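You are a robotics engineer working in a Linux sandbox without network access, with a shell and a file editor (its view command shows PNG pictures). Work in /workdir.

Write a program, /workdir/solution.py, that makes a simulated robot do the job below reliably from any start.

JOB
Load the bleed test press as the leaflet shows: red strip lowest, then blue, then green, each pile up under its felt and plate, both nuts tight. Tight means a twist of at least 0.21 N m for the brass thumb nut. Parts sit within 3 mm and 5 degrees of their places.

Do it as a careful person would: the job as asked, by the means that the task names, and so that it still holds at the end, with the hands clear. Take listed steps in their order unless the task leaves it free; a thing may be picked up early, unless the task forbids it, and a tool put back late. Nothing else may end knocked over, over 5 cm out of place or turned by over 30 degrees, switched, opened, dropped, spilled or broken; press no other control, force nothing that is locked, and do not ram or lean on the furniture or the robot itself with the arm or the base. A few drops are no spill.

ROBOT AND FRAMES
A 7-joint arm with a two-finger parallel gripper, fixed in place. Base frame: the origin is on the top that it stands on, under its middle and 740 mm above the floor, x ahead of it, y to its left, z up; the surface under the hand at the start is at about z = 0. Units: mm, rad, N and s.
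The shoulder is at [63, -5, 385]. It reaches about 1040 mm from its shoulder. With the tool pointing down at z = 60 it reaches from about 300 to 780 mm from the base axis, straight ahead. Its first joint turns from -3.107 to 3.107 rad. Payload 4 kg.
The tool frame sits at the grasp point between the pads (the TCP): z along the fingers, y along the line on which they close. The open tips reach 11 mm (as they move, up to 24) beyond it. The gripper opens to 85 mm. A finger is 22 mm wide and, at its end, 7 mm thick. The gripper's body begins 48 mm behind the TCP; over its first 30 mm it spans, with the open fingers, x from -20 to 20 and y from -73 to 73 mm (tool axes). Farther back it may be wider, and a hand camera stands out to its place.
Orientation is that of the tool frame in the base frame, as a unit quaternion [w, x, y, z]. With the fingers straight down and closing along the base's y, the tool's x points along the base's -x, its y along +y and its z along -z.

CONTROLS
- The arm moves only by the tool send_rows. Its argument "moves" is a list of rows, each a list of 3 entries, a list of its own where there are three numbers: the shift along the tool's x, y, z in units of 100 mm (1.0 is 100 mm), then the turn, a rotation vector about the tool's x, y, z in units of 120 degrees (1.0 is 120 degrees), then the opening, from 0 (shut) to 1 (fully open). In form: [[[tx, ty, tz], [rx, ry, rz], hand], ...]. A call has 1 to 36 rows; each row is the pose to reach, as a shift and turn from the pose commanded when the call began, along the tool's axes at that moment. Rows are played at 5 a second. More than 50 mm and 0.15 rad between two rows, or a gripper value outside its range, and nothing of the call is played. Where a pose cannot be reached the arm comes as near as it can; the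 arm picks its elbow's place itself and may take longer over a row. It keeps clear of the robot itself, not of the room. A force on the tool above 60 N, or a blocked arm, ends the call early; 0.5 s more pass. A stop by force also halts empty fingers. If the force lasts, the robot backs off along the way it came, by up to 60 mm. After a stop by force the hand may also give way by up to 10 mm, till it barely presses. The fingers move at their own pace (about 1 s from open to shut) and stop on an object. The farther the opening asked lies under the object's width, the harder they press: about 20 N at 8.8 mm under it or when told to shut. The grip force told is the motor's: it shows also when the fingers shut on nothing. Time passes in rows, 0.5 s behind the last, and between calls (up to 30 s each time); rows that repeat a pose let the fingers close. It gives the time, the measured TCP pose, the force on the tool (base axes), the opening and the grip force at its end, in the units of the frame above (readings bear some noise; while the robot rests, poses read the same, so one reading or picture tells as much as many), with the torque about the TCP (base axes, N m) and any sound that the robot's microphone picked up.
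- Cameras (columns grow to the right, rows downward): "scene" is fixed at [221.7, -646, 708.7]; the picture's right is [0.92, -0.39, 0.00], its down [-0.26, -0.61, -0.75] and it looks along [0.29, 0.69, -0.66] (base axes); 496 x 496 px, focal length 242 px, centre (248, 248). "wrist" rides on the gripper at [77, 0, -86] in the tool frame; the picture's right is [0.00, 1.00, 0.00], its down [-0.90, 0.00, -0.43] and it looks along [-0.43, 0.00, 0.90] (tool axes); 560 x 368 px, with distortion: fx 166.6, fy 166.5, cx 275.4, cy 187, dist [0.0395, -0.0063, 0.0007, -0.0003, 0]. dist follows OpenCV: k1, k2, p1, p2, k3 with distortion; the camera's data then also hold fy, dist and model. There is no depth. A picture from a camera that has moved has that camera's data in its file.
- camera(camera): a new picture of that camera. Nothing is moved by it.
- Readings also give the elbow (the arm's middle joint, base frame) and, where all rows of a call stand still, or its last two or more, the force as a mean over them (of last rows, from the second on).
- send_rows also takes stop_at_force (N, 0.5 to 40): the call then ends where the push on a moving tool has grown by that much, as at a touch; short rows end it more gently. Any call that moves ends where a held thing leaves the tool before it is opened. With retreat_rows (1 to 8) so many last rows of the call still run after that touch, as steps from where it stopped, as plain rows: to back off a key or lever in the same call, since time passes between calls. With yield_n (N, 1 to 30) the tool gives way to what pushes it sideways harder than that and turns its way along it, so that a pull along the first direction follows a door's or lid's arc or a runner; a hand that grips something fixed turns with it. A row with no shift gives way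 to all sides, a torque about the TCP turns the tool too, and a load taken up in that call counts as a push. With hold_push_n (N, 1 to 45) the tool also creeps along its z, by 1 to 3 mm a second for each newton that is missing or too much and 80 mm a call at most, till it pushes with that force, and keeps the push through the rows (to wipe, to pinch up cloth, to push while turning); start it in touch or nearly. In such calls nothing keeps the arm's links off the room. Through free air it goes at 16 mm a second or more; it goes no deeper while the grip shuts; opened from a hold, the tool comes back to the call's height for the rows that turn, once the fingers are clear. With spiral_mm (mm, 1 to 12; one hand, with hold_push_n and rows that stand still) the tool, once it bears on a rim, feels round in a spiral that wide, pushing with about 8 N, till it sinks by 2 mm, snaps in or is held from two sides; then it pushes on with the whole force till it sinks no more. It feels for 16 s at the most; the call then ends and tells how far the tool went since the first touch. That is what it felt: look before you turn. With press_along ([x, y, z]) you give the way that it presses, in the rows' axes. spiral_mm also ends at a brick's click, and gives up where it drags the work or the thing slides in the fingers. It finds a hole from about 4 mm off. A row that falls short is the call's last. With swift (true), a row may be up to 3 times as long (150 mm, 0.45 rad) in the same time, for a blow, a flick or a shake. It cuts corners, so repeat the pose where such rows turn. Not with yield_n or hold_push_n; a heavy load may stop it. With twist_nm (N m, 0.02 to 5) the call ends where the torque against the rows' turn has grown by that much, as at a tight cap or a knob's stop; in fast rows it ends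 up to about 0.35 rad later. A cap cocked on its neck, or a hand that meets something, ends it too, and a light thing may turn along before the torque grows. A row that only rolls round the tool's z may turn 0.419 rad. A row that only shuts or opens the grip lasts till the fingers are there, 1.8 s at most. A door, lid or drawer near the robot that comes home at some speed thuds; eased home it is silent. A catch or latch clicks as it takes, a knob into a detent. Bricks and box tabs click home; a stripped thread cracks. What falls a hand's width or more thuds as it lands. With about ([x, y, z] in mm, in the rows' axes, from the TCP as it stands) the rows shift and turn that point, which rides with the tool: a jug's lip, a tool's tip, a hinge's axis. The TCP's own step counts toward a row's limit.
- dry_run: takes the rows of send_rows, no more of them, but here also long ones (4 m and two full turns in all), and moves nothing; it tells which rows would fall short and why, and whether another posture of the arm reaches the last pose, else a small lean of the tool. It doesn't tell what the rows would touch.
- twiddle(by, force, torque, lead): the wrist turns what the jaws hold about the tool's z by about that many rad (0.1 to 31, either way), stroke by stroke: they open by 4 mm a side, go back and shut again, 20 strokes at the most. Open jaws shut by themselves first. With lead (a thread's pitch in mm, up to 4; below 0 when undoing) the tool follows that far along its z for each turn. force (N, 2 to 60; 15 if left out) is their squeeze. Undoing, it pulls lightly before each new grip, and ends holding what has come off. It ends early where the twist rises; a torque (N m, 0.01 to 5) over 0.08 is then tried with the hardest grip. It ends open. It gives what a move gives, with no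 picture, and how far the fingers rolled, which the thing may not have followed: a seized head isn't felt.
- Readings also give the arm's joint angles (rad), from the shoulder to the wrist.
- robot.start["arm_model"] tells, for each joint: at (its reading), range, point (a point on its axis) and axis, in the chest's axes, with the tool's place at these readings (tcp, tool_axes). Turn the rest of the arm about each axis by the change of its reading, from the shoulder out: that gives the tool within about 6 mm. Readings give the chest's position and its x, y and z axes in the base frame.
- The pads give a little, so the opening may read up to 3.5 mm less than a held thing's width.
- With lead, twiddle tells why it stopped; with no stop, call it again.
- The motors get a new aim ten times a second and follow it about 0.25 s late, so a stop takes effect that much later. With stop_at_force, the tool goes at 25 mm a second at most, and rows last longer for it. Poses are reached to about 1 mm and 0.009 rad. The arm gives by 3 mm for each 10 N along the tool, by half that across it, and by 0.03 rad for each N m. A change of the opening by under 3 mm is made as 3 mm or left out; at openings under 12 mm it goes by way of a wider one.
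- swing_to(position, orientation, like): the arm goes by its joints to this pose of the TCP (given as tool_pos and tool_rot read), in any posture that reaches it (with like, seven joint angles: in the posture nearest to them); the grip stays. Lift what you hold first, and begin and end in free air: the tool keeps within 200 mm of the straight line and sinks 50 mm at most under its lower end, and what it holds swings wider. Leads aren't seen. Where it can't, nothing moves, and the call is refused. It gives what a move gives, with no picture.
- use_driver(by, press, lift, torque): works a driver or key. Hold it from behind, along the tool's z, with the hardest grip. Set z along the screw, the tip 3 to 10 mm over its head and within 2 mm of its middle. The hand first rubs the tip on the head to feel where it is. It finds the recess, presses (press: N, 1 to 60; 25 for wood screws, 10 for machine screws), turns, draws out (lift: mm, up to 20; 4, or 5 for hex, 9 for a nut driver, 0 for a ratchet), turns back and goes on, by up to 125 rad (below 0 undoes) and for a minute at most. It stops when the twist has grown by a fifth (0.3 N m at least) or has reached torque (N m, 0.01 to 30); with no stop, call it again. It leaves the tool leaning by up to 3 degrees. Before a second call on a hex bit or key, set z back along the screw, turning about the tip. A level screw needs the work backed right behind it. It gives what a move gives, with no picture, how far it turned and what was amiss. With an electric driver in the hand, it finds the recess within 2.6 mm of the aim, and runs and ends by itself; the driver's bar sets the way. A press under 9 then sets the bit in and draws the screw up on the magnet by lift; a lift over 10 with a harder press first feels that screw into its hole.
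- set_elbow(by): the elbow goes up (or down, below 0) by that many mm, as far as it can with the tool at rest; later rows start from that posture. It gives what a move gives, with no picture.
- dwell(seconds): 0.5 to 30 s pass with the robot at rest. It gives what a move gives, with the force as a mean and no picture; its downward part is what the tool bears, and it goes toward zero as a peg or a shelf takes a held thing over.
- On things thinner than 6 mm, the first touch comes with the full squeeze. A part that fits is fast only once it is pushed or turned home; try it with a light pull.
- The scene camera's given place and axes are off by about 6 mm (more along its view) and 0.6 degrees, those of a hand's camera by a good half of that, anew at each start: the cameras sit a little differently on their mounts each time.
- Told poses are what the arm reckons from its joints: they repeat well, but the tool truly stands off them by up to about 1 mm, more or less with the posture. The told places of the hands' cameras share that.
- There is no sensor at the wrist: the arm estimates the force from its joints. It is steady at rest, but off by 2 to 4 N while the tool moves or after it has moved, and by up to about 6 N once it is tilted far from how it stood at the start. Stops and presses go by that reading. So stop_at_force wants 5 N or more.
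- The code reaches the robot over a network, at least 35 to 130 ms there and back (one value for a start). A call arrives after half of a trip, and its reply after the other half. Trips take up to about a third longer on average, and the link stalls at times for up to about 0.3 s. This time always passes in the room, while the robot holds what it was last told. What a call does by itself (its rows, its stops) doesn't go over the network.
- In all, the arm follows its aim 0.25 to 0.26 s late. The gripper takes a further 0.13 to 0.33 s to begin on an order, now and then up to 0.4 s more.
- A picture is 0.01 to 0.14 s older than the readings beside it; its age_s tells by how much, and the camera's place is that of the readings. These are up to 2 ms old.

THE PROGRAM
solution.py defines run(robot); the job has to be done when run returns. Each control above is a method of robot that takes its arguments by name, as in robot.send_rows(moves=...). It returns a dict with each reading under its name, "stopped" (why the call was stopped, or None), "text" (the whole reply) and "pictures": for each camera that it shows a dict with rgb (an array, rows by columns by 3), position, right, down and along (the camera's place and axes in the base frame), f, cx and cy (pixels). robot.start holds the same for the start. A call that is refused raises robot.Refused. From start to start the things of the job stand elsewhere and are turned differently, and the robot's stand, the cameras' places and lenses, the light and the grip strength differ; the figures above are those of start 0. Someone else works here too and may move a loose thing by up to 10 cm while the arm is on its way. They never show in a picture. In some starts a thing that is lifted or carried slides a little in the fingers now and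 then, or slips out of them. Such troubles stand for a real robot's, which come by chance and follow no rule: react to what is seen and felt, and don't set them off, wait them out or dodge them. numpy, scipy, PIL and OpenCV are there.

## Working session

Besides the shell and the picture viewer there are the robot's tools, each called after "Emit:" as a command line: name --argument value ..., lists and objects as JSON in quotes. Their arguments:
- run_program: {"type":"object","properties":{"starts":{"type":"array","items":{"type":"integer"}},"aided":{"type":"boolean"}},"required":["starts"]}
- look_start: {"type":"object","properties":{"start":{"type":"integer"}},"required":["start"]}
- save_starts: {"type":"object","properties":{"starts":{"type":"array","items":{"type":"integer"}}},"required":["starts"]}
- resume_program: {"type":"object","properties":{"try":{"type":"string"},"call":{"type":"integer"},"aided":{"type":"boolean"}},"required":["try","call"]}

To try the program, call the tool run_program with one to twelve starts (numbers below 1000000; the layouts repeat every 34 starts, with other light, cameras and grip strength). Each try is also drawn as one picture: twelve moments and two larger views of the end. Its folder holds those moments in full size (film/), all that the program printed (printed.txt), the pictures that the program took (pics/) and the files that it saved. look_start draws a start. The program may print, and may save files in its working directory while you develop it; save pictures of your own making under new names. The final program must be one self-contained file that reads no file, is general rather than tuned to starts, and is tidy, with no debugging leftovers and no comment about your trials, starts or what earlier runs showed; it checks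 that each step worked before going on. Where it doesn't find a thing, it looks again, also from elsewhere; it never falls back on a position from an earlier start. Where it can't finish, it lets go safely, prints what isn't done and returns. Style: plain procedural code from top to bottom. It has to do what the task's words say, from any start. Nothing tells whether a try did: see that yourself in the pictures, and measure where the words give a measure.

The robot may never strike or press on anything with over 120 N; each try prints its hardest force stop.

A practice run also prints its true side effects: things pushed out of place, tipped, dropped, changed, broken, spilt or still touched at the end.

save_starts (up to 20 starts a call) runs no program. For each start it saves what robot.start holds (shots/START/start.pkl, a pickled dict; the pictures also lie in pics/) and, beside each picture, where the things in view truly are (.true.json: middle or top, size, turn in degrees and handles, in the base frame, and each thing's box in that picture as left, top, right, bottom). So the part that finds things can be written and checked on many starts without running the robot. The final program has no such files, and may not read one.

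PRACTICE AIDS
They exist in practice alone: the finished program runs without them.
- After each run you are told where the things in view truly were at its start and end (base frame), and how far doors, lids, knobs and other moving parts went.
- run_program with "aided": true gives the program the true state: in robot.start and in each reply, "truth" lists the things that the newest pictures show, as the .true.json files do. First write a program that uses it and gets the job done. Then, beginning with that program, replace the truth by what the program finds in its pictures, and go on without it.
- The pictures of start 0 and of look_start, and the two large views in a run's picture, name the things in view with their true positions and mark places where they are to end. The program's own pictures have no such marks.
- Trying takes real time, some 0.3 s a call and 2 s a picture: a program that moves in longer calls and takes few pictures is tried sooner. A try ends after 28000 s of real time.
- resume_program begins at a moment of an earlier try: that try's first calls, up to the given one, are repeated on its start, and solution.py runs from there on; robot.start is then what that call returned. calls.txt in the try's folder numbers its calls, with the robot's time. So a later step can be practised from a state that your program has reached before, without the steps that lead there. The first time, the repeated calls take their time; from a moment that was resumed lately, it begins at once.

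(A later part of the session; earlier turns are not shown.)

```bash
cd /workdir && cat src/d_see.py src/d_tfit.py
```

```text
# ---------------------------------------------------------------- pictures

def seat_of(picture):
    pose = shift(*picture["position"])
    pose[:3, :3] = Rotation.from_matrix(np.c_[picture["right"], picture["down"], picture["along"]]).as_matrix()
    return pose


def as_view(picture, on_hand):
    """A picture with its camera, its colours scaled to the table's. The hand's camera goes by the tool's pose."""
    rgb = picture["rgb"][..., :3].astype(np.float32)
    light = rgb.sum(-1)
    rgb /= np.median(rgb[light >= np.median(light)], axis=0)
    return Record(rgb=rgb, on_hand=on_hand, pose=job.tool if on_hand else seat_of(picture),
                  opening=job.opening if on_hand else None, centre=np.array([picture["cx"], picture["cy"]]),
                  focal=np.array([picture["f"], picture.get("fy", picture["f"])]), dist=picture.get("dist", np.zeros(5)))


def look(camera="wrist"):
    return as_view(job.robot.camera(camera=camera)["pictures"][camera], camera == "wrist")


def camera_pose(view):
    return view.pose @ job.eye if view.on_hand else view.pose


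def project(view, points):
    local = carry(inv(camera_pose(view)), points)
    x, y = np.moveaxis(np.clip(local[..., :2] / np.maximum(local[..., 2:], 1e-3), -2.5, 2.5), -1, 0)
    k1, k2, p1, p2, k3 = view.dist
    r2 = x * x + y * y
    gain = 1 + r2 * (k1 + r2 * (k2 + r2 * k3))
    bent = [x * gain + 2 * p1 * x * y + p2 * (r2 + 2 * x * x), y * gain + p1 * (r2 + 2 * y * y) + 2 * p2 * x * y]
    return np.stack(bent, -1) * view.focal + view.centre


def in_sight(view, points, blocks=()):
    """Which points the picture shows, with neither the fingers nor the blocks in front."""
    pixels = project(view, points)
    seen = np.all((pixels > 4) & (pixels < np.array(view.rgb.shape[1::-1]) - 5), -1)
    if view.opening is not None:
        tip, half = tip_reach(view.opening), min(view.opening / 2, 28)
        front, left, right, palm = project(view, carry(view.pose, np.array(
            [(14, 0, tip), (-11, 1 - half, tip), (-11, half - 1, tip), (20, 0, -56)])))
        across, down = np.moveaxis(pixels, -1, 0)
        seen &= (down < front[1]) | (down < palm[1]) & (across > left[0]) & (across < right[0])
    for pose, half in blocks:
        start = carry(inv(pose), camera_pose(view)[None, :3, 3])
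        way = carry(inv(pose), points) - start + 1e-9
        one, other = (-half - start) / way, (half - start) / way
        seen &= np.maximum(np.minimum(one, other).max(-1), 0) > np.minimum(np.maximum(one, other).min(-1), 1)
    return seen


def sample(image, pixels):
    pixels = pixels.astype(np.float32)
    return cv2.remap(image, pixels[..., 0], pixels[..., 1], cv2.INTER_LINEAR, borderMode=cv2.BORDER_REPLICATE)


def ramp(value, low, high):
    return np.clip((value - low) / (high - low), 0, 1)


def likeness(kind, rgb):
    """How well colours suit a kind of thing, from 0 to 1."""
    light = rgb.mean(-1)
    red, green, blue = np.moveaxis(rgb / (3 * light[..., None] + 0.1), -1, 0)
    if kind == "red strip":
        return ramp(red - np.maximum(green, blue), 0.04, 0.14)
    if kind == "green strip":
        return ramp(green - np.maximum(red, blue), 0.015, 0.06)
    if kind in ("blue strip", "bar"):
        return ramp(blue - np.maximum(red, green), 0.04, 0.09)
    if kind == "backing":
        return ramp(red - blue, 0.06, 0.11) * ramp(red - green, 0.12, 0.09) * ramp(green - blue, 0.16, 0.12)
    if kind == "nut":
        return ramp(np.minimum(red, green) - blue, 0.04, 0.11)
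    if kind == "plate":
        return ramp(green - red, 0.012, 0.026) * ramp(blue - green, 0.06, 0.04) * ramp(light, 0.4, 0.55)
    if kind == "fingers":
        return ramp(light, 0.8, 0.5)
    return ramp(light, 0.55, 0.8) * ramp(np.abs(green - red), 0.03, 0.018) * ramp(np.abs(blue - red), 0.08, 0.05)


# ---------------------------------------------------------------- finding things roughly

def from_above(views, kind, centre, span, height, blocks):
    """Maps, in 2 mm cells of a level plane, of the likeness to a kind and of the direction of edges."""
    steps = np.arange(-span, span + 1, 2.0)
    points = np.stack(np.broadcast_arrays(centre[0] + steps, centre[1] + steps[:, None], height), -1)
    weight = np.full(points.shape[:2], 1e-3)
    total = np.multiply.outer([likeness(kind, np.ones(3)), 0, 0], weight)  # what no view shows counts as bare table
    for view in views:
        rgb = sample(view.rgb, project(view, points))
        seen = in_sight(view, points[::3, ::3], blocks).astype(np.float32)
        seen = cv2.resize(seen, rgb.shape[:2]) / np.sum((points - camera_pose(view)[:3, 3]) ** 2, -1) * 1e6
        dx, dy = (cv2.Sobel(rgb, -1, *order) / 8 for order in ((1, 0), (0, 1)))
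        xx, yy, xy = (cv2.GaussianBlur((a * b).sum(-1), (0, 0), 0.8) for a, b in ((dx, dx), (dy, dy), (dx, dy)))
        energy = xx + yy + 0.001
        total = total + seen * np.array([likeness(kind, rgb), (xx - yy) / energy, 2 * xy / energy])
        weight = weight + seen
    return points, (total / weight).astype(np.float32)


def match(maps, kind, yaw):
    """How well a thing at this yaw suits each cell.

    That asks for its colour inside, edges on its outline and, unless it is as pale as the table, another colour around.
    """
    length, width = KINDS[kind].rim[:2]
    steps = np.arange(-(length // 4 + 12), length // 4 + 13) * 2.0
    u = np.abs(steps * np.cos(yaw) + steps[:, None] * np.sin(yaw))
    v = np.abs(steps[:, None] * np.cos(yaw) - steps * np.sin(yaw))
    out = np.hypot(u, v) - length / 2 if kind == "nut" else np.maximum(u - length / 2, v - width / 2)
    inside, around = out < -1, (out > 1) & (out < 8)
    colour = inside / inside.sum() - around / around.sum() * (kind not in ("press", "felt"))
    colour = cv2.filter2D(maps[0], -1, colour)
    if kind == "nut":
        return colour
    outline = 0
    for a, b, _ in [KINDS[kind].rim] + [PRESS_MARK] * (kind == "press"):
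        outline = outline + 1.5 * ramp(np.abs(u - a / 2), 3, 0) * (v < b / 2) - ramp(np.abs(v - b / 2), 3, 0) * (u < a / 2)
    edges = cv2.filter2D(np.cos(2 * yaw) * maps[1] + np.sin(2 * yaw) * maps[2], -1, outline / np.abs(outline).sum())
    return {"press": edges * (0.5 + 0.5 * colour), "felt": edges * colour}.get(kind, colour * (0.6 + 0.4 * edges))


def spot(views, kind, centre, span, underside, blocks=(), count=1):
    """The best places for a kind of thing around a centre, as (score, pose)."""
    length, width, height = KINDS[kind].size
    points, maps = from_above(views, kind, centre, span + length // 2 + 10, underside + height, blocks)
    yaws = [0.0] if kind == "nut" else np.radians(np.arange(0, 180, 4))
    scores = np.array([match(maps, kind, yaw) for yaw in yaws])
    best = np.where(np.linalg.norm(points[..., :2] - centre[:2], axis=-1) <= span, scores.max(0), -1)
    found = []
    for _ in range(count):
        cell = np.unravel_index(np.argmax(best), best.shape)
        pose = shift(*points[cell][:2], underside) @ turn(z=yaws[np.argmax(scores[:, cell[0], cell[1]])])
        found.append((best[cell], pose))
        local = np.abs(carry(inv(pose), points))
        best[(local[..., 0] < 0.9 * length) & (local[..., 1] < 0.9 * width)] = -1
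    return found


# ---------------------------------------------------------------- measuring things closely
# An outline is a table of points and their directions; it runs clockwise round a thing, seen from above.

def line(start, end, count, margin=0.08):
    way = np.subtract(end, start)
    return np.array([np.r_[start + part * way, way / np.linalg.norm(way)] for part in np.linspace(margin, 1 - margin, count)])


def rectangle(length, width, z):
    corners = [(x * length / 2, y * width / 2, z) for x, y in ((-1, 1), (1, 1), (1, -1), (-1, -1), (-1, 1))]
    return np.vstack([line(start, end, count) for start, end, count in zip(corners, corners[1:], (12, 8, 12, 8))])


def circle(x, z, radius, count, sense=1):
    angles = np.arange(count) * 2 * np.pi / count
    return np.array([(x + radius * c, radius * s, z, sense * s, -sense * c, 0) for c, s in zip(np.cos(angles), np.sin(angles))])


def finger_outline():
    """The edges of the fully open finger tips, in the tool frame."""
    front, rear, inner, outer, tip = FINGER
    corners = [(rear, inner, tip - 32), (rear, inner, tip), (front, inner, tip), (front, outer, tip), (front, outer, tip - 10)]
    one = np.vstack([line(start, end, count, 0.25) for start, end, count in zip(corners, corners[1:], (6, 5, 6, 3))])
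    return np.vstack([one, one * [1, -1, 1, -1, 1, -1]])


def outline(kind, camera):
    """A thing's rim as seen from a point of its frame, and the holes or drawn lines within it."""
    if kind == "fingers":
        return finger_outline(), []
    spec = KINDS[kind]
    if kind == "press":
        return rectangle(*spec.rim), [rectangle(*PRESS_MARK)] * (not job.stacked)
    rows, lower = (circle(0, z, length / 2, 24) if kind == "nut" else rectangle(length, width, z)
                   for length, width, z in (spec.rim, (*spec.size[:2], spec.foot)))
    facing = np.cross(rows[:, 3:], camera - rows[:, :3])[:, 2] > 0
    rows[facing] = lower[facing]
    return rows, [circle(x, z, 4.4, 10, -1) for x, z in spec.holes]


def edges_in(view, kind, pose, blocks):
    """The points of a thing's outline that a view shows, with their outward normals in the picture."""
    rim, within = outline(kind, (inv(pose) @ camera_pose(view))[:3, 3])
    rows = np.vstack([rim] + within)
    points = carry(pose, rows[:, :3])
    seen = in_sight(view, points, blocks)
    along = project(view, carry(pose, rows[:, :3] + 0.1 * rows[:, 3:])) - project(view, points)
    across = along[:, ::-1] * [1, -1] / (np.linalg.norm(along, axis=1)[:, None] + 1e-9)
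    sides = np.round(np.arctan2(rows[:, 4], rows[:, 3]) / (np.pi / 2)) % 4
    return Record(view=view, kind=kind, points=rows[seen, :3], across=across[seen], sides=sides[seen],
                  on_rim=(np.arange(len(rows)) < len(rim))[seen])


def seek_edges(edges, pose, reach):
    """Near each point of an outline, note the pixel of the clearest edge, best one at which the thing's colour ends."""
    pixels, across = project(edges.view, carry(pose, edges.points)), edges.across
    offsets = np.arange(-reach - 2.5, reach + 2.6, 0.25)
    normal = pixels[:, None] + offsets[:, None] * across[:, None]
    profile = np.mean([sample(edges.view.rgb, normal + k * (across[:, ::-1] * [1, -1])[:, None]) for k in (-1.5, -0.5, 0.5, 1.5)], 0)
    step = 4 * np.linalg.norm(gaussian_filter1d(profile, 2.4, axis=1, order=1), axis=-1)
    ridge = 16 * gaussian_filter1d(profile.mean(-1), 3, axis=1, order=2)
    strength = np.where(edges.on_rim[:, None] | (edges.kind != "press"), step, ridge)
    alike = likeness(edges.kind, profile)
    ending = np.maximum(alike[:, 2:-18] - alike[:, 18:-2], 0) * (edges.kind != "press")
    before, at, after = strength[:, 9:-11], strength[:, 10:-10], strength[:, 11:-9]
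    peaks = (at >= before) & (at >= after) & (at > 0.012)
    best = np.arange(len(at)), np.argmax(peaks * at * (0.4 + ending), 1)
    between = 0.125 * (before - after)[best] / np.minimum((before - 2 * at + after)[best], -1e-9)
    edges.found, edges.coloured = peaks[best], alike[:, :8].max(1) > 0.2
    edges.pixels = pixels + ((offsets[10:-10][best[1]] + between) * edges.found)[:, None] * across


def misfit(edges, pose):
    off = np.sum((project(edges.view, carry(pose, edges.points)) - edges.pixels) * edges.across, 1)
    return np.where(edges.found, off, 2.0)


def fit(views, kind, pose, slack, blocks=(), reaches=(3, 2, 1.5), fingers=None):
    """Fit a thing's outline to the edges in the views.

    slack is how far each of its three shifts and three turns (degrees) may be off. With a view of the fingers,
    the hand camera's seat is fitted as well. share is the part of the ends, or of the sides, that lies on edges;
    merit is less than that where a side lacks the thing's colour.
    """
    scale = np.r_[slack, np.array([4, 4, 6, 0.3, 0.3, 0.3]) * (fingers is not None)] * np.tile(DEGREES, 2)
    free, values, eye = scale > 0, np.zeros(12), job.eye
    for reach in reaches:
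        outlines = [edges_in(view, kind, pose @ nudge(values[:6]), blocks) for view in views]
        outlines = [edges for edges in outlines if len(edges.points)]
        for edges in outlines:
            seek_edges(edges, pose @ nudge(values[:6]), reach)
        if sum(edges.found.sum() for edges in outlines) < 8:
            return Record(pose=pose, share=0.0, merit=0.0)
        hand = [] if fingers is None else [edges_in(fingers, "fingers", np.eye(4), ())] * 4
        for edges in hand:
            seek_edges(edges, np.eye(4), reach)

        def errors(guess):
            values[free] = guess * scale[free]
            job.eye = eye @ nudge(values[6:])
            now = pose @ nudge(values[:6])
            return np.concatenate([misfit(edges, now) for edges in outlines] + [misfit(edges, np.eye(4)) for edges in hand])

        def cost(guess):
            error = errors(guess) / 0.55
            return np.r_[np.sign(error) * np.sqrt(np.log1p(error ** 2)), guess]

        error = errors(least_squares(cost, values[free] / scale[free]).x)
    sides, on_rim, coloured = (np.concatenate([getattr(edges, name) for edges in outlines]) for name in ("sides", "on_rim", "coloured"))
    close = np.abs(error[:len(sides)]) < 0.9
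    share = min(close[sides % 2 == k].sum() / max(np.sum(sides % 2 == k), 4) for k in (0, 1))
    colour = min([1.0] + [1.5 * coloured[group].mean() for group in ((sides == k) & on_rim for k in range(4)) if group.sum() > 3])
    return Record(pose=pose @ nudge(values[:6]), share=share, merit=share * colour)


def best_outline(views, kind, pose, spread, blocks=()):
    """Of many poses spread about a given one, close in on that whose outline lies best on the views' edges."""
    outlines = [edges for edges in (edges_in(view, kind, pose, blocks) for view in views) if len(edges.points)]
    if not outlines:
        return pose
    random = np.random.default_rng(0)
    sixes = random.normal(size=(3000, 6)) * spread * DEGREES
    for blur in (1.6, 1.4, 1.2, 1.0, 0.8, 0.8):
        poses, score = pose @ nudge(sixes), -1.2 * np.log1p(np.sum((sixes / (spread * DEGREES + 1e-9)) ** 2, 1) / 2)
        for edges in outlines:
            soft = cv2.GaussianBlur(edges.view.rgb, (0, 0), blur)
            alike = cv2.GaussianBlur(likeness(kind, edges.view.rgb), (0, 0), blur)
            pixels, step = project(edges.view, carry(poses, edges.points)), blur * edges.across
            slope = np.linalg.norm(sample(soft, pixels + step / 2) - sample(soft, pixels - step / 2), axis=-1)
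            ending = sample(alike, pixels - step) - sample(alike, pixels + step)
            score = score + (slope / (slope + 0.04) + 0.8 * ending) @ (1.0 + 0.5 * (edges.sides % 2))
        best = sixes[np.argsort(-score)[:25]]
        scatter = random.normal(size=(800, 25)) @ (best - best.mean(0)) / 8 + random.normal(size=(800, 6)) * spread * DEGREES * (blur - 0.7) / 3
        sixes = np.vstack([best, np.repeat(best, 32, 0) + scatter])
    return pose @ nudge(best[0])


def match_nut(view, pose):
    """How well the edges of a nut, drawn at a pose, match those in a view, and the pixel of its head's middle."""
    camera, middle = camera_pose(view), project(view, carry(pose, np.array([[0, 0, NUT_RESTS[0]]])))[0]
    zoom = 3 * distance(camera, pose) / view.focal[0]
    rgb = cv2.warpAffine(view.rgb, np.c_[zoom * np.eye(2), 80 - zoom * middle], (160, 160), flags=cv2.INTER_CUBIC)
    brass = likeness("nut", rgb) * np.sqrt(np.abs(rgb[..., 0]))
    drawing = np.zeros((116, 116), np.float32)
    for radius, heights, shade in NUT_FROM_HEAD if (inv(pose) @ camera)[2, 3] > NUT_RESTS[0] else NUT_FROM_COLLAR:
        pixels = project(view, carry(pose, np.vstack([circle(0, z, radius, 24)[:, :3] for z in heights])))
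        cv2.fillConvexPoly(drawing, cv2.convexHull(np.int32(zoom * (pixels - middle) + 58.5)), shade)
    images = brass / (np.percentile(brass[50:110, 50:110], 80) + 0.01), cv2.GaussianBlur(drawing, (0, 0), 0.7 * zoom)
    slopes = [(cv2.Sobel(image, -1, 1, 0) ** 2 + cv2.Sobel(image, -1, 0, 1) ** 2) * zoom ** 2 for image in images]
    scores = cv2.matchTemplate(*(np.float32(slope / (slope + 0.4)) for slope in slopes), cv2.TM_CCOEFF_NORMED)
    _, score, _, place = cv2.minMaxLoc(scores)
    return score, middle + np.subtract(place, 22) / zoom


def fit_nut(views, head):
    """The pose of a nut that stands, leans, or lies on its rim or head, with the middle of its head near a point."""
    ways = [(tilt, turn(z=yaw) @ turn(y=np.radians(tilt)) @ shift(z=-NUT_RESTS[0]))
            for tilt in NUT_RESTS for yaw in np.radians(range(0, 360 if tilt % 180 else 1, 10))]
    tilt, way = max(ways, key=lambda found: sum(match_nut(view, shift(*head) @ found[1])[0] for view in views))
    pixels = np.array([match_nut(view, shift(*head) @ way)[1] for view in views])
    x, y, z = least_squares(lambda point: np.ravel([project(view, point[None])[0] for view in views] - pixels), head, loss="cauchy").x
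    return shift(x, y, z if z > NUT_RESTS[tilt] + 3 else NUT_RESTS[tilt]) @ way


def find_leaflet(views):
    """The foot of the leaflet: it leans back beside the press, in the plane that shows its drawings."""
    along, up = np.arange(-450, 451, 6.0), np.arange(6, 190, 6.0)[:, None]
    sheet = np.stack(np.broadcast_arrays(along, 0, up), -1)
    lights = [cv2.GaussianBlur(np.minimum(view.rgb.mean(-1), 1.3), (0, 0), 1.2) for view in views]

    def contrast(light, seen):
        mean = cv2.GaussianBlur(light * seen, (0, 0), 4) / (cv2.GaussianBlur(seen, (0, 0), 4) + 1e-6)
        return np.float32(np.tanh(6 * (light - mean)) * seen)

    ink = np.any([(np.abs(along - x) < width / 2) & (np.abs(up - z) < height / 2) for x, z, width, height in DRAWINGS], 0)
    pattern = contrast(1.0 - 0.3 * ink, np.ones(ink.shape))[:, np.abs(along) < 210]

    def best_along(foot):
        points = carry(foot @ turn(x=-LEAFLET_LEAN), sheet)
        seen = np.array([in_sight(view, points) for view in views], float)
        light = np.sum(seen * [sample(light, project(view, points)) for view, light in zip(views, lights)], 0)
        scores = cv2.matchTemplate(contrast(light / (seen.sum(0) + 1e-6), seen.max(0)), pattern, cv2.TM_CCORR)[0]
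        return scores.max(), foot @ shift(6 * (np.argmax(scores) - len(scores) // 2))

    feet = [job.press @ turn(z=side) @ shift(y=y) @ turn(z=np.radians(yaw))
            for side in (0, np.pi) for y in range(120, 321, 10) for yaw in range(-15, 16, 5)]
    foot = max(map(best_along, feet), key=lambda found: found[0])[1]
    feet = [foot @ shift(y=y) @ turn(z=np.radians(yaw)) for y in range(-9, 10, 3) for yaw in range(-4, 5)]
    return max(map(best_along, feet), key=lambda found: found[0])[1]
```

```bash
cd /workdir && cat src/e_plan.py && sed -n 1,250p src/f_steps.py
```

```text
# ---------------------------------------------------------------- planning a part's way
# A grasp is the tool's pose in the frame of the part that it holds.

def grasp_on(part, lean, along):
    """A grasp as deep as the part's bed allows: one that lies on another part is taken no deeper than its underside."""
    spec, underside = KINDS[part.kind], part.pose[2, 3]
    tip = max(spec.tip, -1 - underside if underside < 19.5 else 0.8) + 10 * abs(np.sin(lean))
    return shift(along, 0, tip) @ turn(y=lean) @ DOWN @ shift(z=-tip_reach(spec.width))


def centred(grasp):
    """A grasp without the shift and the turns that the jaws take out."""
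    lean = np.arctan2(-grasp[0, 2], -grasp[2, 2])
    return shift(grasp[0, 3], 0, grasp[2, 3]) @ turn(y=lean) @ turn(z=np.pi * (grasp[0, 0] < 0)) @ DOWN


def tip_height(kind, grasp):
    """How high the lowest corner of the finger tips is over the held part's underside."""
    reach = tip_reach(KINDS[kind].width)
    return carry(grasp, np.array([(-10, 0, reach), (10, 0, reach)]))[:, 2].min()


def facings(kind):
    """The turns that leave a part the same."""
    count = 12 if kind == "nut" else 2
    return [turn(z=2 * np.pi * k / count) for k in range(count)]


def facing_like(kind, pose, other):
    return min((pose @ facing for facing in facings(kind)), key=lambda pose: abs(yaw_of(inv(other) @ pose)))


def pick_path(pose, grasp, sidestep):
    """From the height of travel down to a part, with a step along it where something overhangs."""
    aside = pose @ shift(sidestep, 0, 22)
    return [shift(z=max(TRAVEL_Z - aside[2, 3], 25)) @ aside @ grasp, shift(z=14) @ aside @ grasp,
            pose @ shift(z=22) @ grasp, pose @ grasp]


def away_from_leaflet():
    """The side of the press, as a sign along its y, that is free."""
    return -np.sign((inv(job.press) @ job.leaflet)[1, 3])


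def place_path(pose, grasp):
    """From beside the press, where the camera sees both it and the held part, to the part's place."""
    above = shift(z=TRAVEL_Z - pose[2, 3]) @ pose @ grasp
    return [shift(*BESIDE * away_from_leaflet() * job.press[:3, 1]) @ above, above, pose @ grasp]


def plan_place(kind, seat, grasp):
    seats = [seat, seat @ HALF_TURN]
    paths = [place_path(job.press @ seat, grasp) for seat in seats]
    costs, joints = rate_paths(paths, (hand_balls(KINDS[kind].width + 10), fixed_blocks() + press_blocks()))
    best = np.argmin(costs)
    return Record(cost=costs[best], path=paths[best], joints=joints[best], seat=seats[best])


def plan_pick(part, grasp, as_it_faces=False):
    at_press = apart(part.pose, job.press) < 135
    options = [(facing, sidestep) for facing in facings(part.kind)[:1 if as_it_faces else None]
               for sidestep in (0, 20, -20, 40, -40, 70, -70)
               if not (at_press and sidestep)]
    paths = [pick_path(part.pose @ facing, grasp, sidestep) for facing, sidestep in options]
    hand = hand_balls(KINDS[part.kind].width + 16)
    costs, joints = rate_paths(paths, (hand, fixed_blocks() + press_blocks() + loose_blocks(part)),
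                               (hand[hand[:, 3] > 10], [block(shift(), 4000, 4000, -100, 0)]),
                               (load_balls(part.kind, grasp), fixed_blocks() + post_blocks() * (not at_press)))
    costs += [abs(sidestep) / 20 for _, sidestep in options]
    best = np.argmin(costs)
    facing, sidestep = options[best]
    return Record(cost=costs[best], path=paths[best], joints=joints[best], facing=facing, sidestep=sidestep, grasp=grasp)


def plan_tip(pose, tilt, by, as_it_faces=True):
    """The way to take a nut that lies with a tilt, its axis along the pose's x, so that it can be tipped up by so many degrees.

    The hand leans by half of that, and holds the head where the finger tips clear the table before and after.
    """
    off_middle = 0.7 * (NUT_RESTS[tilt] - NUT_RESTS[tilt - by])
    hold = shift(z=NUT_RESTS[tilt]) @ turn(y=np.radians(by / 2)) @ shift(off_middle, 0, tip_reach(28) - 3)
    plans = [plan_pick(Record(kind="nut", pose=pose), hold @ facing @ DOWN, as_it_faces) for facing in (np.eye(4), HALF_TURN)]
    return min(plans, key=lambda plan: plan.cost)


def plan_free_spot(part, tilt=0):
    """The way to set a held part down on the free side of the press; a nut with a tilt has to be tipped again from there."""
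    spots = [job.press @ shift(x, y * away_from_leaflet()) @ turn(z=yaw)
             for x in (-70, 0, 70) for y in (140, 195, 250) for yaw in np.radians(range(0, 360, 30))]
    plans = [plan_pick(Record(kind=part.kind, pose=spot), part.grasp, True) for spot in spots]
    costs = [plan.cost + (plan.cost < np.inf and plan_tip(spot, tilt, min(tilt, 90)).cost) for plan, spot in zip(plans, spots)]
    room = gaps(carry(np.array(spots), load_balls(part.kind, np.eye(4))[:, :3]), 0, loose_blocks(Record(pose=job.press)))
    return plans[np.argmin(costs + 25 * (room < 8))]


def plan_drag(part):
    """The way onto a part's top, and the shift that gives the fingers room beside the part without running it into anything."""
    lowest = load_balls(part.kind, inv(part.pose))[:, 2].min() - 3
    flat = shift(*part.pose[:2, 3], max(lowest, 0)) @ turn(z=yaw_of(part.pose))
    blocks = fixed_blocks() + press_blocks() + loose_blocks(Record(pose=flat))
    rim = load_balls(part.kind, inv(flat))[:, :3]
    fingers = carry(flat, np.array([(x, y * (KINDS[part.kind].width / 2 + 10), 3) for x in (-8, 8) for y in (-1, 1)]))
    ways = np.array([length * turn(z=angle)[:3, 0] for length in (45, 75) for angle in np.radians(range(0, 360, 15))])
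    free = np.mean([np.minimum(gaps(rim + share * ways[:, None], 0, blocks), 6) for share in np.linspace(0.2, 1, 5)], 0)
    room = np.minimum(gaps(fingers + ways[:, None], 0, blocks), 35)
    faults = 0.02 * np.linalg.norm(flat[:3, 3] + ways - job.centre, axis=1) - 4 * free - room
    # Finger tips slide down a slope, so a part that leans is pressed as near to its highest edge as the hand gets.
    middle, half = part_block(part.kind, part.pose)
    for share in (1, 0.5, 0):
        top = shift(*(middle @ shift(*share * (half[:2] - 2) * np.clip(part.pose[2, :2] / 0.2, -1, 1), half[2]))[:3, 3])
        overs = [top @ turn(z=angle) @ shift(z=11 + tip_reach(0)) @ DOWN for angle in np.radians(range(0, 360, 30))]
        options = list(product(np.argsort(faults)[:10], overs))
        paths = [[shift(z=TRAVEL_Z + 25 - over[2, 3]) @ over, over, shift(z=-8) @ over, shift(*ways[k]) @ shift(z=-8) @ over]
                 for k, over in options]
        stack = [block(job.press, 142, 56, 0, job.level)] * (job.stacked > 2 and bool(top[2, 3] < job.level))
        costs, joints = rate_paths(paths, (hand_balls(0), fixed_blocks() + press_blocks() + stack))
        best = np.argmin(costs + [2 * faults[k] for k, _ in options])
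        if costs[best] < np.inf:
            break
    return Record(cost=costs[best], path=paths[best], joints=joints[best], way=shift(*ways[options[best][0]]))


def plan_move(part, seat):
    """The way to take a part so that it can go to its seat, leaning the hand no more than the arm needs."""
    alongs = {"plate": (0, 15, -15, 30, -30), "bar": (0, 12, -12), "nut": (0,)}.get(part.kind, (0, 12, -12, 24, -24))
    holds = sorted((0.6 * abs(lean) + 0.4 * abs(along), lean, along) for lean in range(-44, 45, 4) for along in alongs)
    best = Record(cost=np.inf)
    for effort, lean, along in holds:
        if effort > best.cost - 3:
            break
        plan = plan_pick(part, grasp_on(part, np.radians(lean), along))
        plan.cost += effort
        if plan.cost < best.cost:
            plan.cost += plan_place(part.kind, seat, plan.grasp).cost
            best = min(best, plan, key=lambda plan: plan.cost)
    return best


# ---------------------------------------------------------------- taking stock

def upright(point, height, swivel=0.0):
    """The tool pointing down over a point, its camera turned by swivel from straight away from the arm."""
    away = point[:2] - job.arm.points[0][:2]
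    return shift(*point[:2], height) @ turn(z=np.arctan2(away[1], away[0]) + swivel) @ DOWN


def look_round(point, height):
    """Views with the camera on four sides of a point, from as near to it as the hand gets."""
    views = []
    for swivel in np.array([2.2, 0.75, -0.75, -2.2]) * (1 if job.joints[6] > 0 else -1):
        if any(travel(upright(point + part * (job.centre - point), height, swivel)) for part in (0, 0.2, 0.4, 0.6)):
            views.append(look())
    return views


def look_about():
    """Views from high over the table, beyond both ends of the press and on its free side."""
    points = [(job.press @ shift(x, y * away_from_leaflet()))[:3, 3] for x, y in ((-220, 30), (0, 180), (220, 30))]
    points.sort(key=lambda point: np.linalg.norm(point - job.tool[:3, 3]))
    rise(220)
    return [look() for point in points if any(travel(upright(point + part * (job.centre - point), 300)) for part in (0, 0.25, 0.5))]


def find_work_area(views):
    """The point between the specimens and the plates; where they don't show, one near the hand."""
    spots = [spot(views, kind, job.tool[:3, 3], 600, KINDS[kind].rest, fixed_blocks())[0] for kind in ("green strip", "plate")]
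    if min(score for score, _ in spots) < 0.25 or apart(spots[0][1], spots[1][1]) > 750:
        return job.tool[:3, 3] * 0.9
    return (spots[0][1][:3, 3] + spots[1][1][:3, 3]) / 2


def seat_camera(views):
    """Fit the hand camera's seat on the open fingers. Give a view, in the tool frame, in which only they are dark."""
    bright = np.sort([view.rgb for view in views], 0)[-2]
    fingers = Record(**{**vars(views[0]), "rgb": bright, "pose": np.eye(4), "opening": None})
    pose = best_outline([fingers], "fingers", np.eye(4), (4, 4, 7, 0, 0, 0))
    seen = fit([fingers], "fingers", pose, (3, 3, 3, 0, 0, 0.3))
    if seen.share > 0.7:
        job.eye = inv(seen.pose) @ job.eye
    return fingers


def find_press():
    """Find the press and the leaflet, and fit the hand camera's seat on the press. Give the views taken."""
    start = job.robot.start["pictures"]
    views = [as_view(start["scene"], False), as_view(start["wrist"], True)]
    set_jaws(85)
    for _ in range(4):
        rise(320)
        job.centre = find_work_area(views)
        high = look_round(job.centre, 320)
        fingers = seat_camera(high) if len(high) > 1 else None
        for score, pose in spot(high, "press", job.centre, 260, 0, fixed_blocks(), 2) if fingers else ():
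            rough = fit(high, "press", pose, (5, 5, 0, 0, 0, 3))
            if score > 0.35 and rough.share > 0.3:
                job.press, job.centre, eye = rough.pose, rough.pose[:3, 3], job.eye
                low = look_round(job.centre, 150)
                exact = fit(high + low, "press", job.press, (5, 5, 0, 0, 0, 3), (), (4, 3, 2, 1.5), fingers)
                if exact.share > 0.7:
                    job.press = exact.pose
                    job.leaflet = find_leaflet(high + low)
                    return high + low
                job.press, job.eye = None, eye
                break
        views = high + [look("scene")]
    raise RuntimeError("the press was not found")


def overlaps(pose, other, kind):
    length, width, _ = KINDS[kind].size
    x, y, _ = np.abs((inv(other) @ pose)[:3, 3])
    return x < length / 2 + 4 and y < width / 2 + 4


def take_stock(views):
    """Note where the parts are laid out, and the boards under them."""
    wanted = STACK + ["nut", "nut"]
    for kind in sorted(set(wanted)):
        count = wanted.count(kind)
        for score, pose in spot(views, kind, job.centre, 470, KINDS[kind].rest, fixed_blocks(), count + 3):
            taken = overlaps(pose, job.press, "press") or any(overlaps(pose, part.pose, part.kind) for part in job.parts)
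            if score > 0.42 and not taken and count:
                job.parts.append(Record(kind=kind, pose=pose))
                count -= 1
    job.beds = [bed for part in job.parts if KINDS[part.kind].rest for bed in bed_blocks(part)]


# ---------------------------------------------------------------- looking again

def see_press(views, pose, hidden=()):
    stack = [block(pose, 142, 56, 19, job.level)] * (job.stacked > 2) + [block(pose, 92, 42, 19, job.level)] * (job.stacked > 0)
    return fit(views, "press", pose, (3, 3, 0, 0, 0, 2), stack + list(hidden))


def follow_press(view, hidden=()):
    """Follow the press, should it have shifted a little; tell whether the view shows it."""
    seen = see_press([view], job.press, hidden)
    if seen.share > 0.5 and apart(seen.pose, job.press) + 60 * abs(yaw_of(inv(job.press) @ seen.pose)) > 1.8:
        job.press = seen.pose
    return seen.share > 0.4


def survey_press():
    """Measure the press anew from all sides, wherever it has been moved to. Give the views taken."""
    rise(175)
    set_jaws(85)
    for _ in range(3):
        views = look_round(job.centre, 175)
        seen = see_press(views, job.press)
        if seen.share > 0.6:
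            job.press, job.centre = seen.pose, seen.pose[:3, 3]
            return views
        views += look_round(job.centre, 300)
        fits = [see_press(views, facing_like("press", pose, job.press)) for _, pose in spot(views, "press", job.centre, 160, 0, (), 3)]
        job.press = max(fits + [seen], key=lambda seen: seen.share).pose
        job.centre = job.press[:3, 3]
    raise RuntimeError("the press was lost from sight")


def see_part(views, kind, pose, spread):
    """Fit a part that lies within a spread of a pose."""
    spread, blocks = np.multiply(spread, [1, 1, 1, 1, 1, kind != "nut"]), post_blocks() * (kind != "nut")
    return fit(views, kind, best_outline(views, kind, pose, spread, blocks), np.minimum(spread, 3), blocks)


def is_known(kind, pose):
    """Whether what looks like a part at this pose is another one, loose or put in before, or an end of the press or the bar."""
    others = [part.pose for part in job.parts if part.kind == kind]
    if kind == "nut":
        return any(apart(pose, other) < 16 for other in others + [job.press @ shift(x) for x in job.nutted])
    solid = post_blocks() + [part_block("bar", part.pose) for part in job.parts if part.kind == "bar" and kind == "blue strip"]
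    if apart(pose, job.press) < 12 and pose[2, 3] < job.level - 4 or gaps(pose[None, None, :3, 3], 0, solid) < 8:
        return True
    return any(apart(pose, other) < 12 and abs(pose[2, 3] - other[2, 3]) < 3.5 for other in others)


def search_nut(views, point):
    """The pose of a stray nut near a point, or None. A look from close by helps to tell which way up it lies."""
    spots = [found for z in range(-12, 96, 3) for found in spot(views, "nut", point, 130, z, fixed_blocks(), 3)]
    spots = [(score, pose) for score, pose in spots if pose[2, 3] < 25 or overlaps(pose, job.press, "press")]
    score, pose = max(spots, key=lambda found: found[0] * (not is_known("nut", found[1])))
    if score < 0.35 or is_known("nut", pose):
        return None
    head = pose[:3, 3] + [0, 0, KINDS["nut"].size[2]]
    views = [view for view in views if in_sight(view, head[None], fixed_blocks())[0]]
    plan = plan_tip(shift(*head) @ shift(z=-NUT_RESTS[0]), 0, 0, False)
    set_jaws(KINDS["nut"].width + 16)
    if plan.cost < np.inf and travel(plan.path[0], plan.joints):
        views += [look()] * 2 if move(*plan.path[1:3]) else []
        move(*plan.path[1::-1])
    pose = fit_nut(views, head) if views else pose
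    return None if is_known("nut", pose) else pose


def search_near(views, kind, point):
    """The pose of a stray part that lies near a point, flat or leaning, or None."""
    if kind == "nut":
        return search_nut(views, point)
    undersides = {0, 9, 18, 27} | ({job.level, job.level + 8} if np.linalg.norm(point[:2] - job.centre[:2]) < 200 else set())
    spots = [found for z in undersides for found in spot(views, kind, point, 130, z, fixed_blocks(), 3)]
    spots = sorted((found for found in spots if found[0] > 0.15), key=lambda found: -found[0])
    fits = [see_part(views, kind, pose, (3, 3, 4, 8, 6, 3)) for _, pose in spots[:12]]
    least = 0.72 if kind == "felt" else 0.52
    fits = [seen for seen in fits if seen.merit > least and seen.pose[2, 3] > -3 and not is_known(kind, seen.pose)]
    if not fits:
        backing = search_near(views, "backing", point) if kind.endswith("strip") else None
        return None if backing is None else backing @ PILE_DOWN
    leaning = max(fits, key=lambda seen: seen.merit)
    bed = min((0, BOARD, RAILS, job.level), key=lambda z: abs(z - leaning.pose[2, 3]))
    flat = see_part(views, kind, shift(*leaning.pose[:2, 3], bed) @ turn(z=yaw_of(leaning.pose)), (2, 2, 0, 0, 0, 2))
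    return flat.pose if flat.merit > max(leaning.merit - 0.15, 0.35) else leaning.pose


def search_widely(kind):
    """Look over the whole table for a stray part, and closely at the likeliest places."""
    views = look_round(job.centre, 320) + look_about() + [look("scene")]
    spots = [found for z in (0, 17) for found in spot(views, kind, job.centre, 470, z, fixed_blocks(), 6)]
    tried = [part.pose for part in job.parts]
    for score, pose in sorted(spots, key=lambda found: -found[0]):
        if score > 0.15 and all(apart(pose, other) > 20 for other in tried) and len(tried) < len(job.parts) + 4:
            tried.append(pose)
            found = search_near(look_round(pose[:3, 3], 175), kind, pose[:3, 3])
            if found is not None:
                return found
    raise RuntimeError(f"a {kind} was not found")


def find_again(part, views):
    """Find a part that isn't where it was meant to be, beginning where it was last known and with views of the press."""
    point = part.pose[:3, 3]
    found = search_near(views if apart(part.pose, job.press) < 40 else look_round(point, 175), part.kind, point)
    part.pose, part.sought = found if found is not None else search_widely(part.kind), True


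def at_seat(kind, pose, seat, within=2.1):
    off = six_of(inv(job.press @ seat) @ facing_like(kind, pose, job.press)) / DEGREES
    if KINDS[kind].holes:
        return np.hypot(*off[:2]) < 2.5 and abs(off[2]) < 4 and np.hypot(*off[3:5]) < 6
    return np.hypot(*off[:2]) < within and abs(off[2]) < 3 and np.linalg.norm(off[3:]) < within + 1.5


def see_top(views, within):
    """The part that was put in last, with whether it is seen to lie straight or to have strayed; the posts hold a plate."""
    kind = STACK[job.stacked - 1]
    if KINDS[kind].holes:
        return Record(straight=False, strayed=False)
    seat = shift(z=job.level - KINDS[kind].size[2])
    seen = see_part(views, kind, job.press @ seat, (4, 4, 0, 0, 0, 4))
    straight = seen.merit > 0.5 and at_seat(kind, seen.pose, seat, within)
    return Record(kind=kind, pose=seen.pose, straight=straight, strayed=not straight and not 0.2 < seen.merit <= 0.5)


# ---------------------------------------------------------------- picking up

def locate(part, spread, least=0.3):
    """Measure where a part lies under the hand; tell whether it is there."""
    seen = see_part([look()], part.kind, part.pose, (spread, spread, 0, 0, 0, 3))
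    if seen.merit > least:
        part.pose = seen.pose
    return seen.merit > least


def holding(part):
    """Whether the fingers still hold the part, whose pose is noted as long as they do and where they lose it."""
    part.pose = job.tool @ inv(part.grasp)
    return abs(job.opening - KINDS[part.kind].width) < 4


def pick_up(part, seat):
    """Take up a part so that it can go to its seat in the press; tell whether that worked."""
    spec = KINDS[part.kind]
    set_jaws(spec.width + 16)
    plan = plan_move(part, seat)
    lower_finger = part.pose[2, 3] + spec.size[2] - 1.8 - abs(part.pose[2, 1]) * (spec.width / 2 + 15)
    if plan.cost == np.inf or lower_finger < -1 or part.misses > 2 * (part.pose[2, 3] > 15):
        drag_free(part)
        return False
    if not travel(plan.path[0], plan.joints) or not locate(part, 5):
        return False
    plan = plan_move(part, seat)
    if plan.cost == np.inf or not travel(plan.path[0], plan.joints):
        part.misses += 1
        return False
    # A nut that has toppled where it stood still looks much the same from above.
    if not (move(*plan.path[1:3]) and locate(part, 2, 0.62 if part.kind == "nut" and not part.sought else 0.3)):
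        move(*plan.path[1::-1])
        return False
    return take(part, part.pose @ plan.facing, plan)
```

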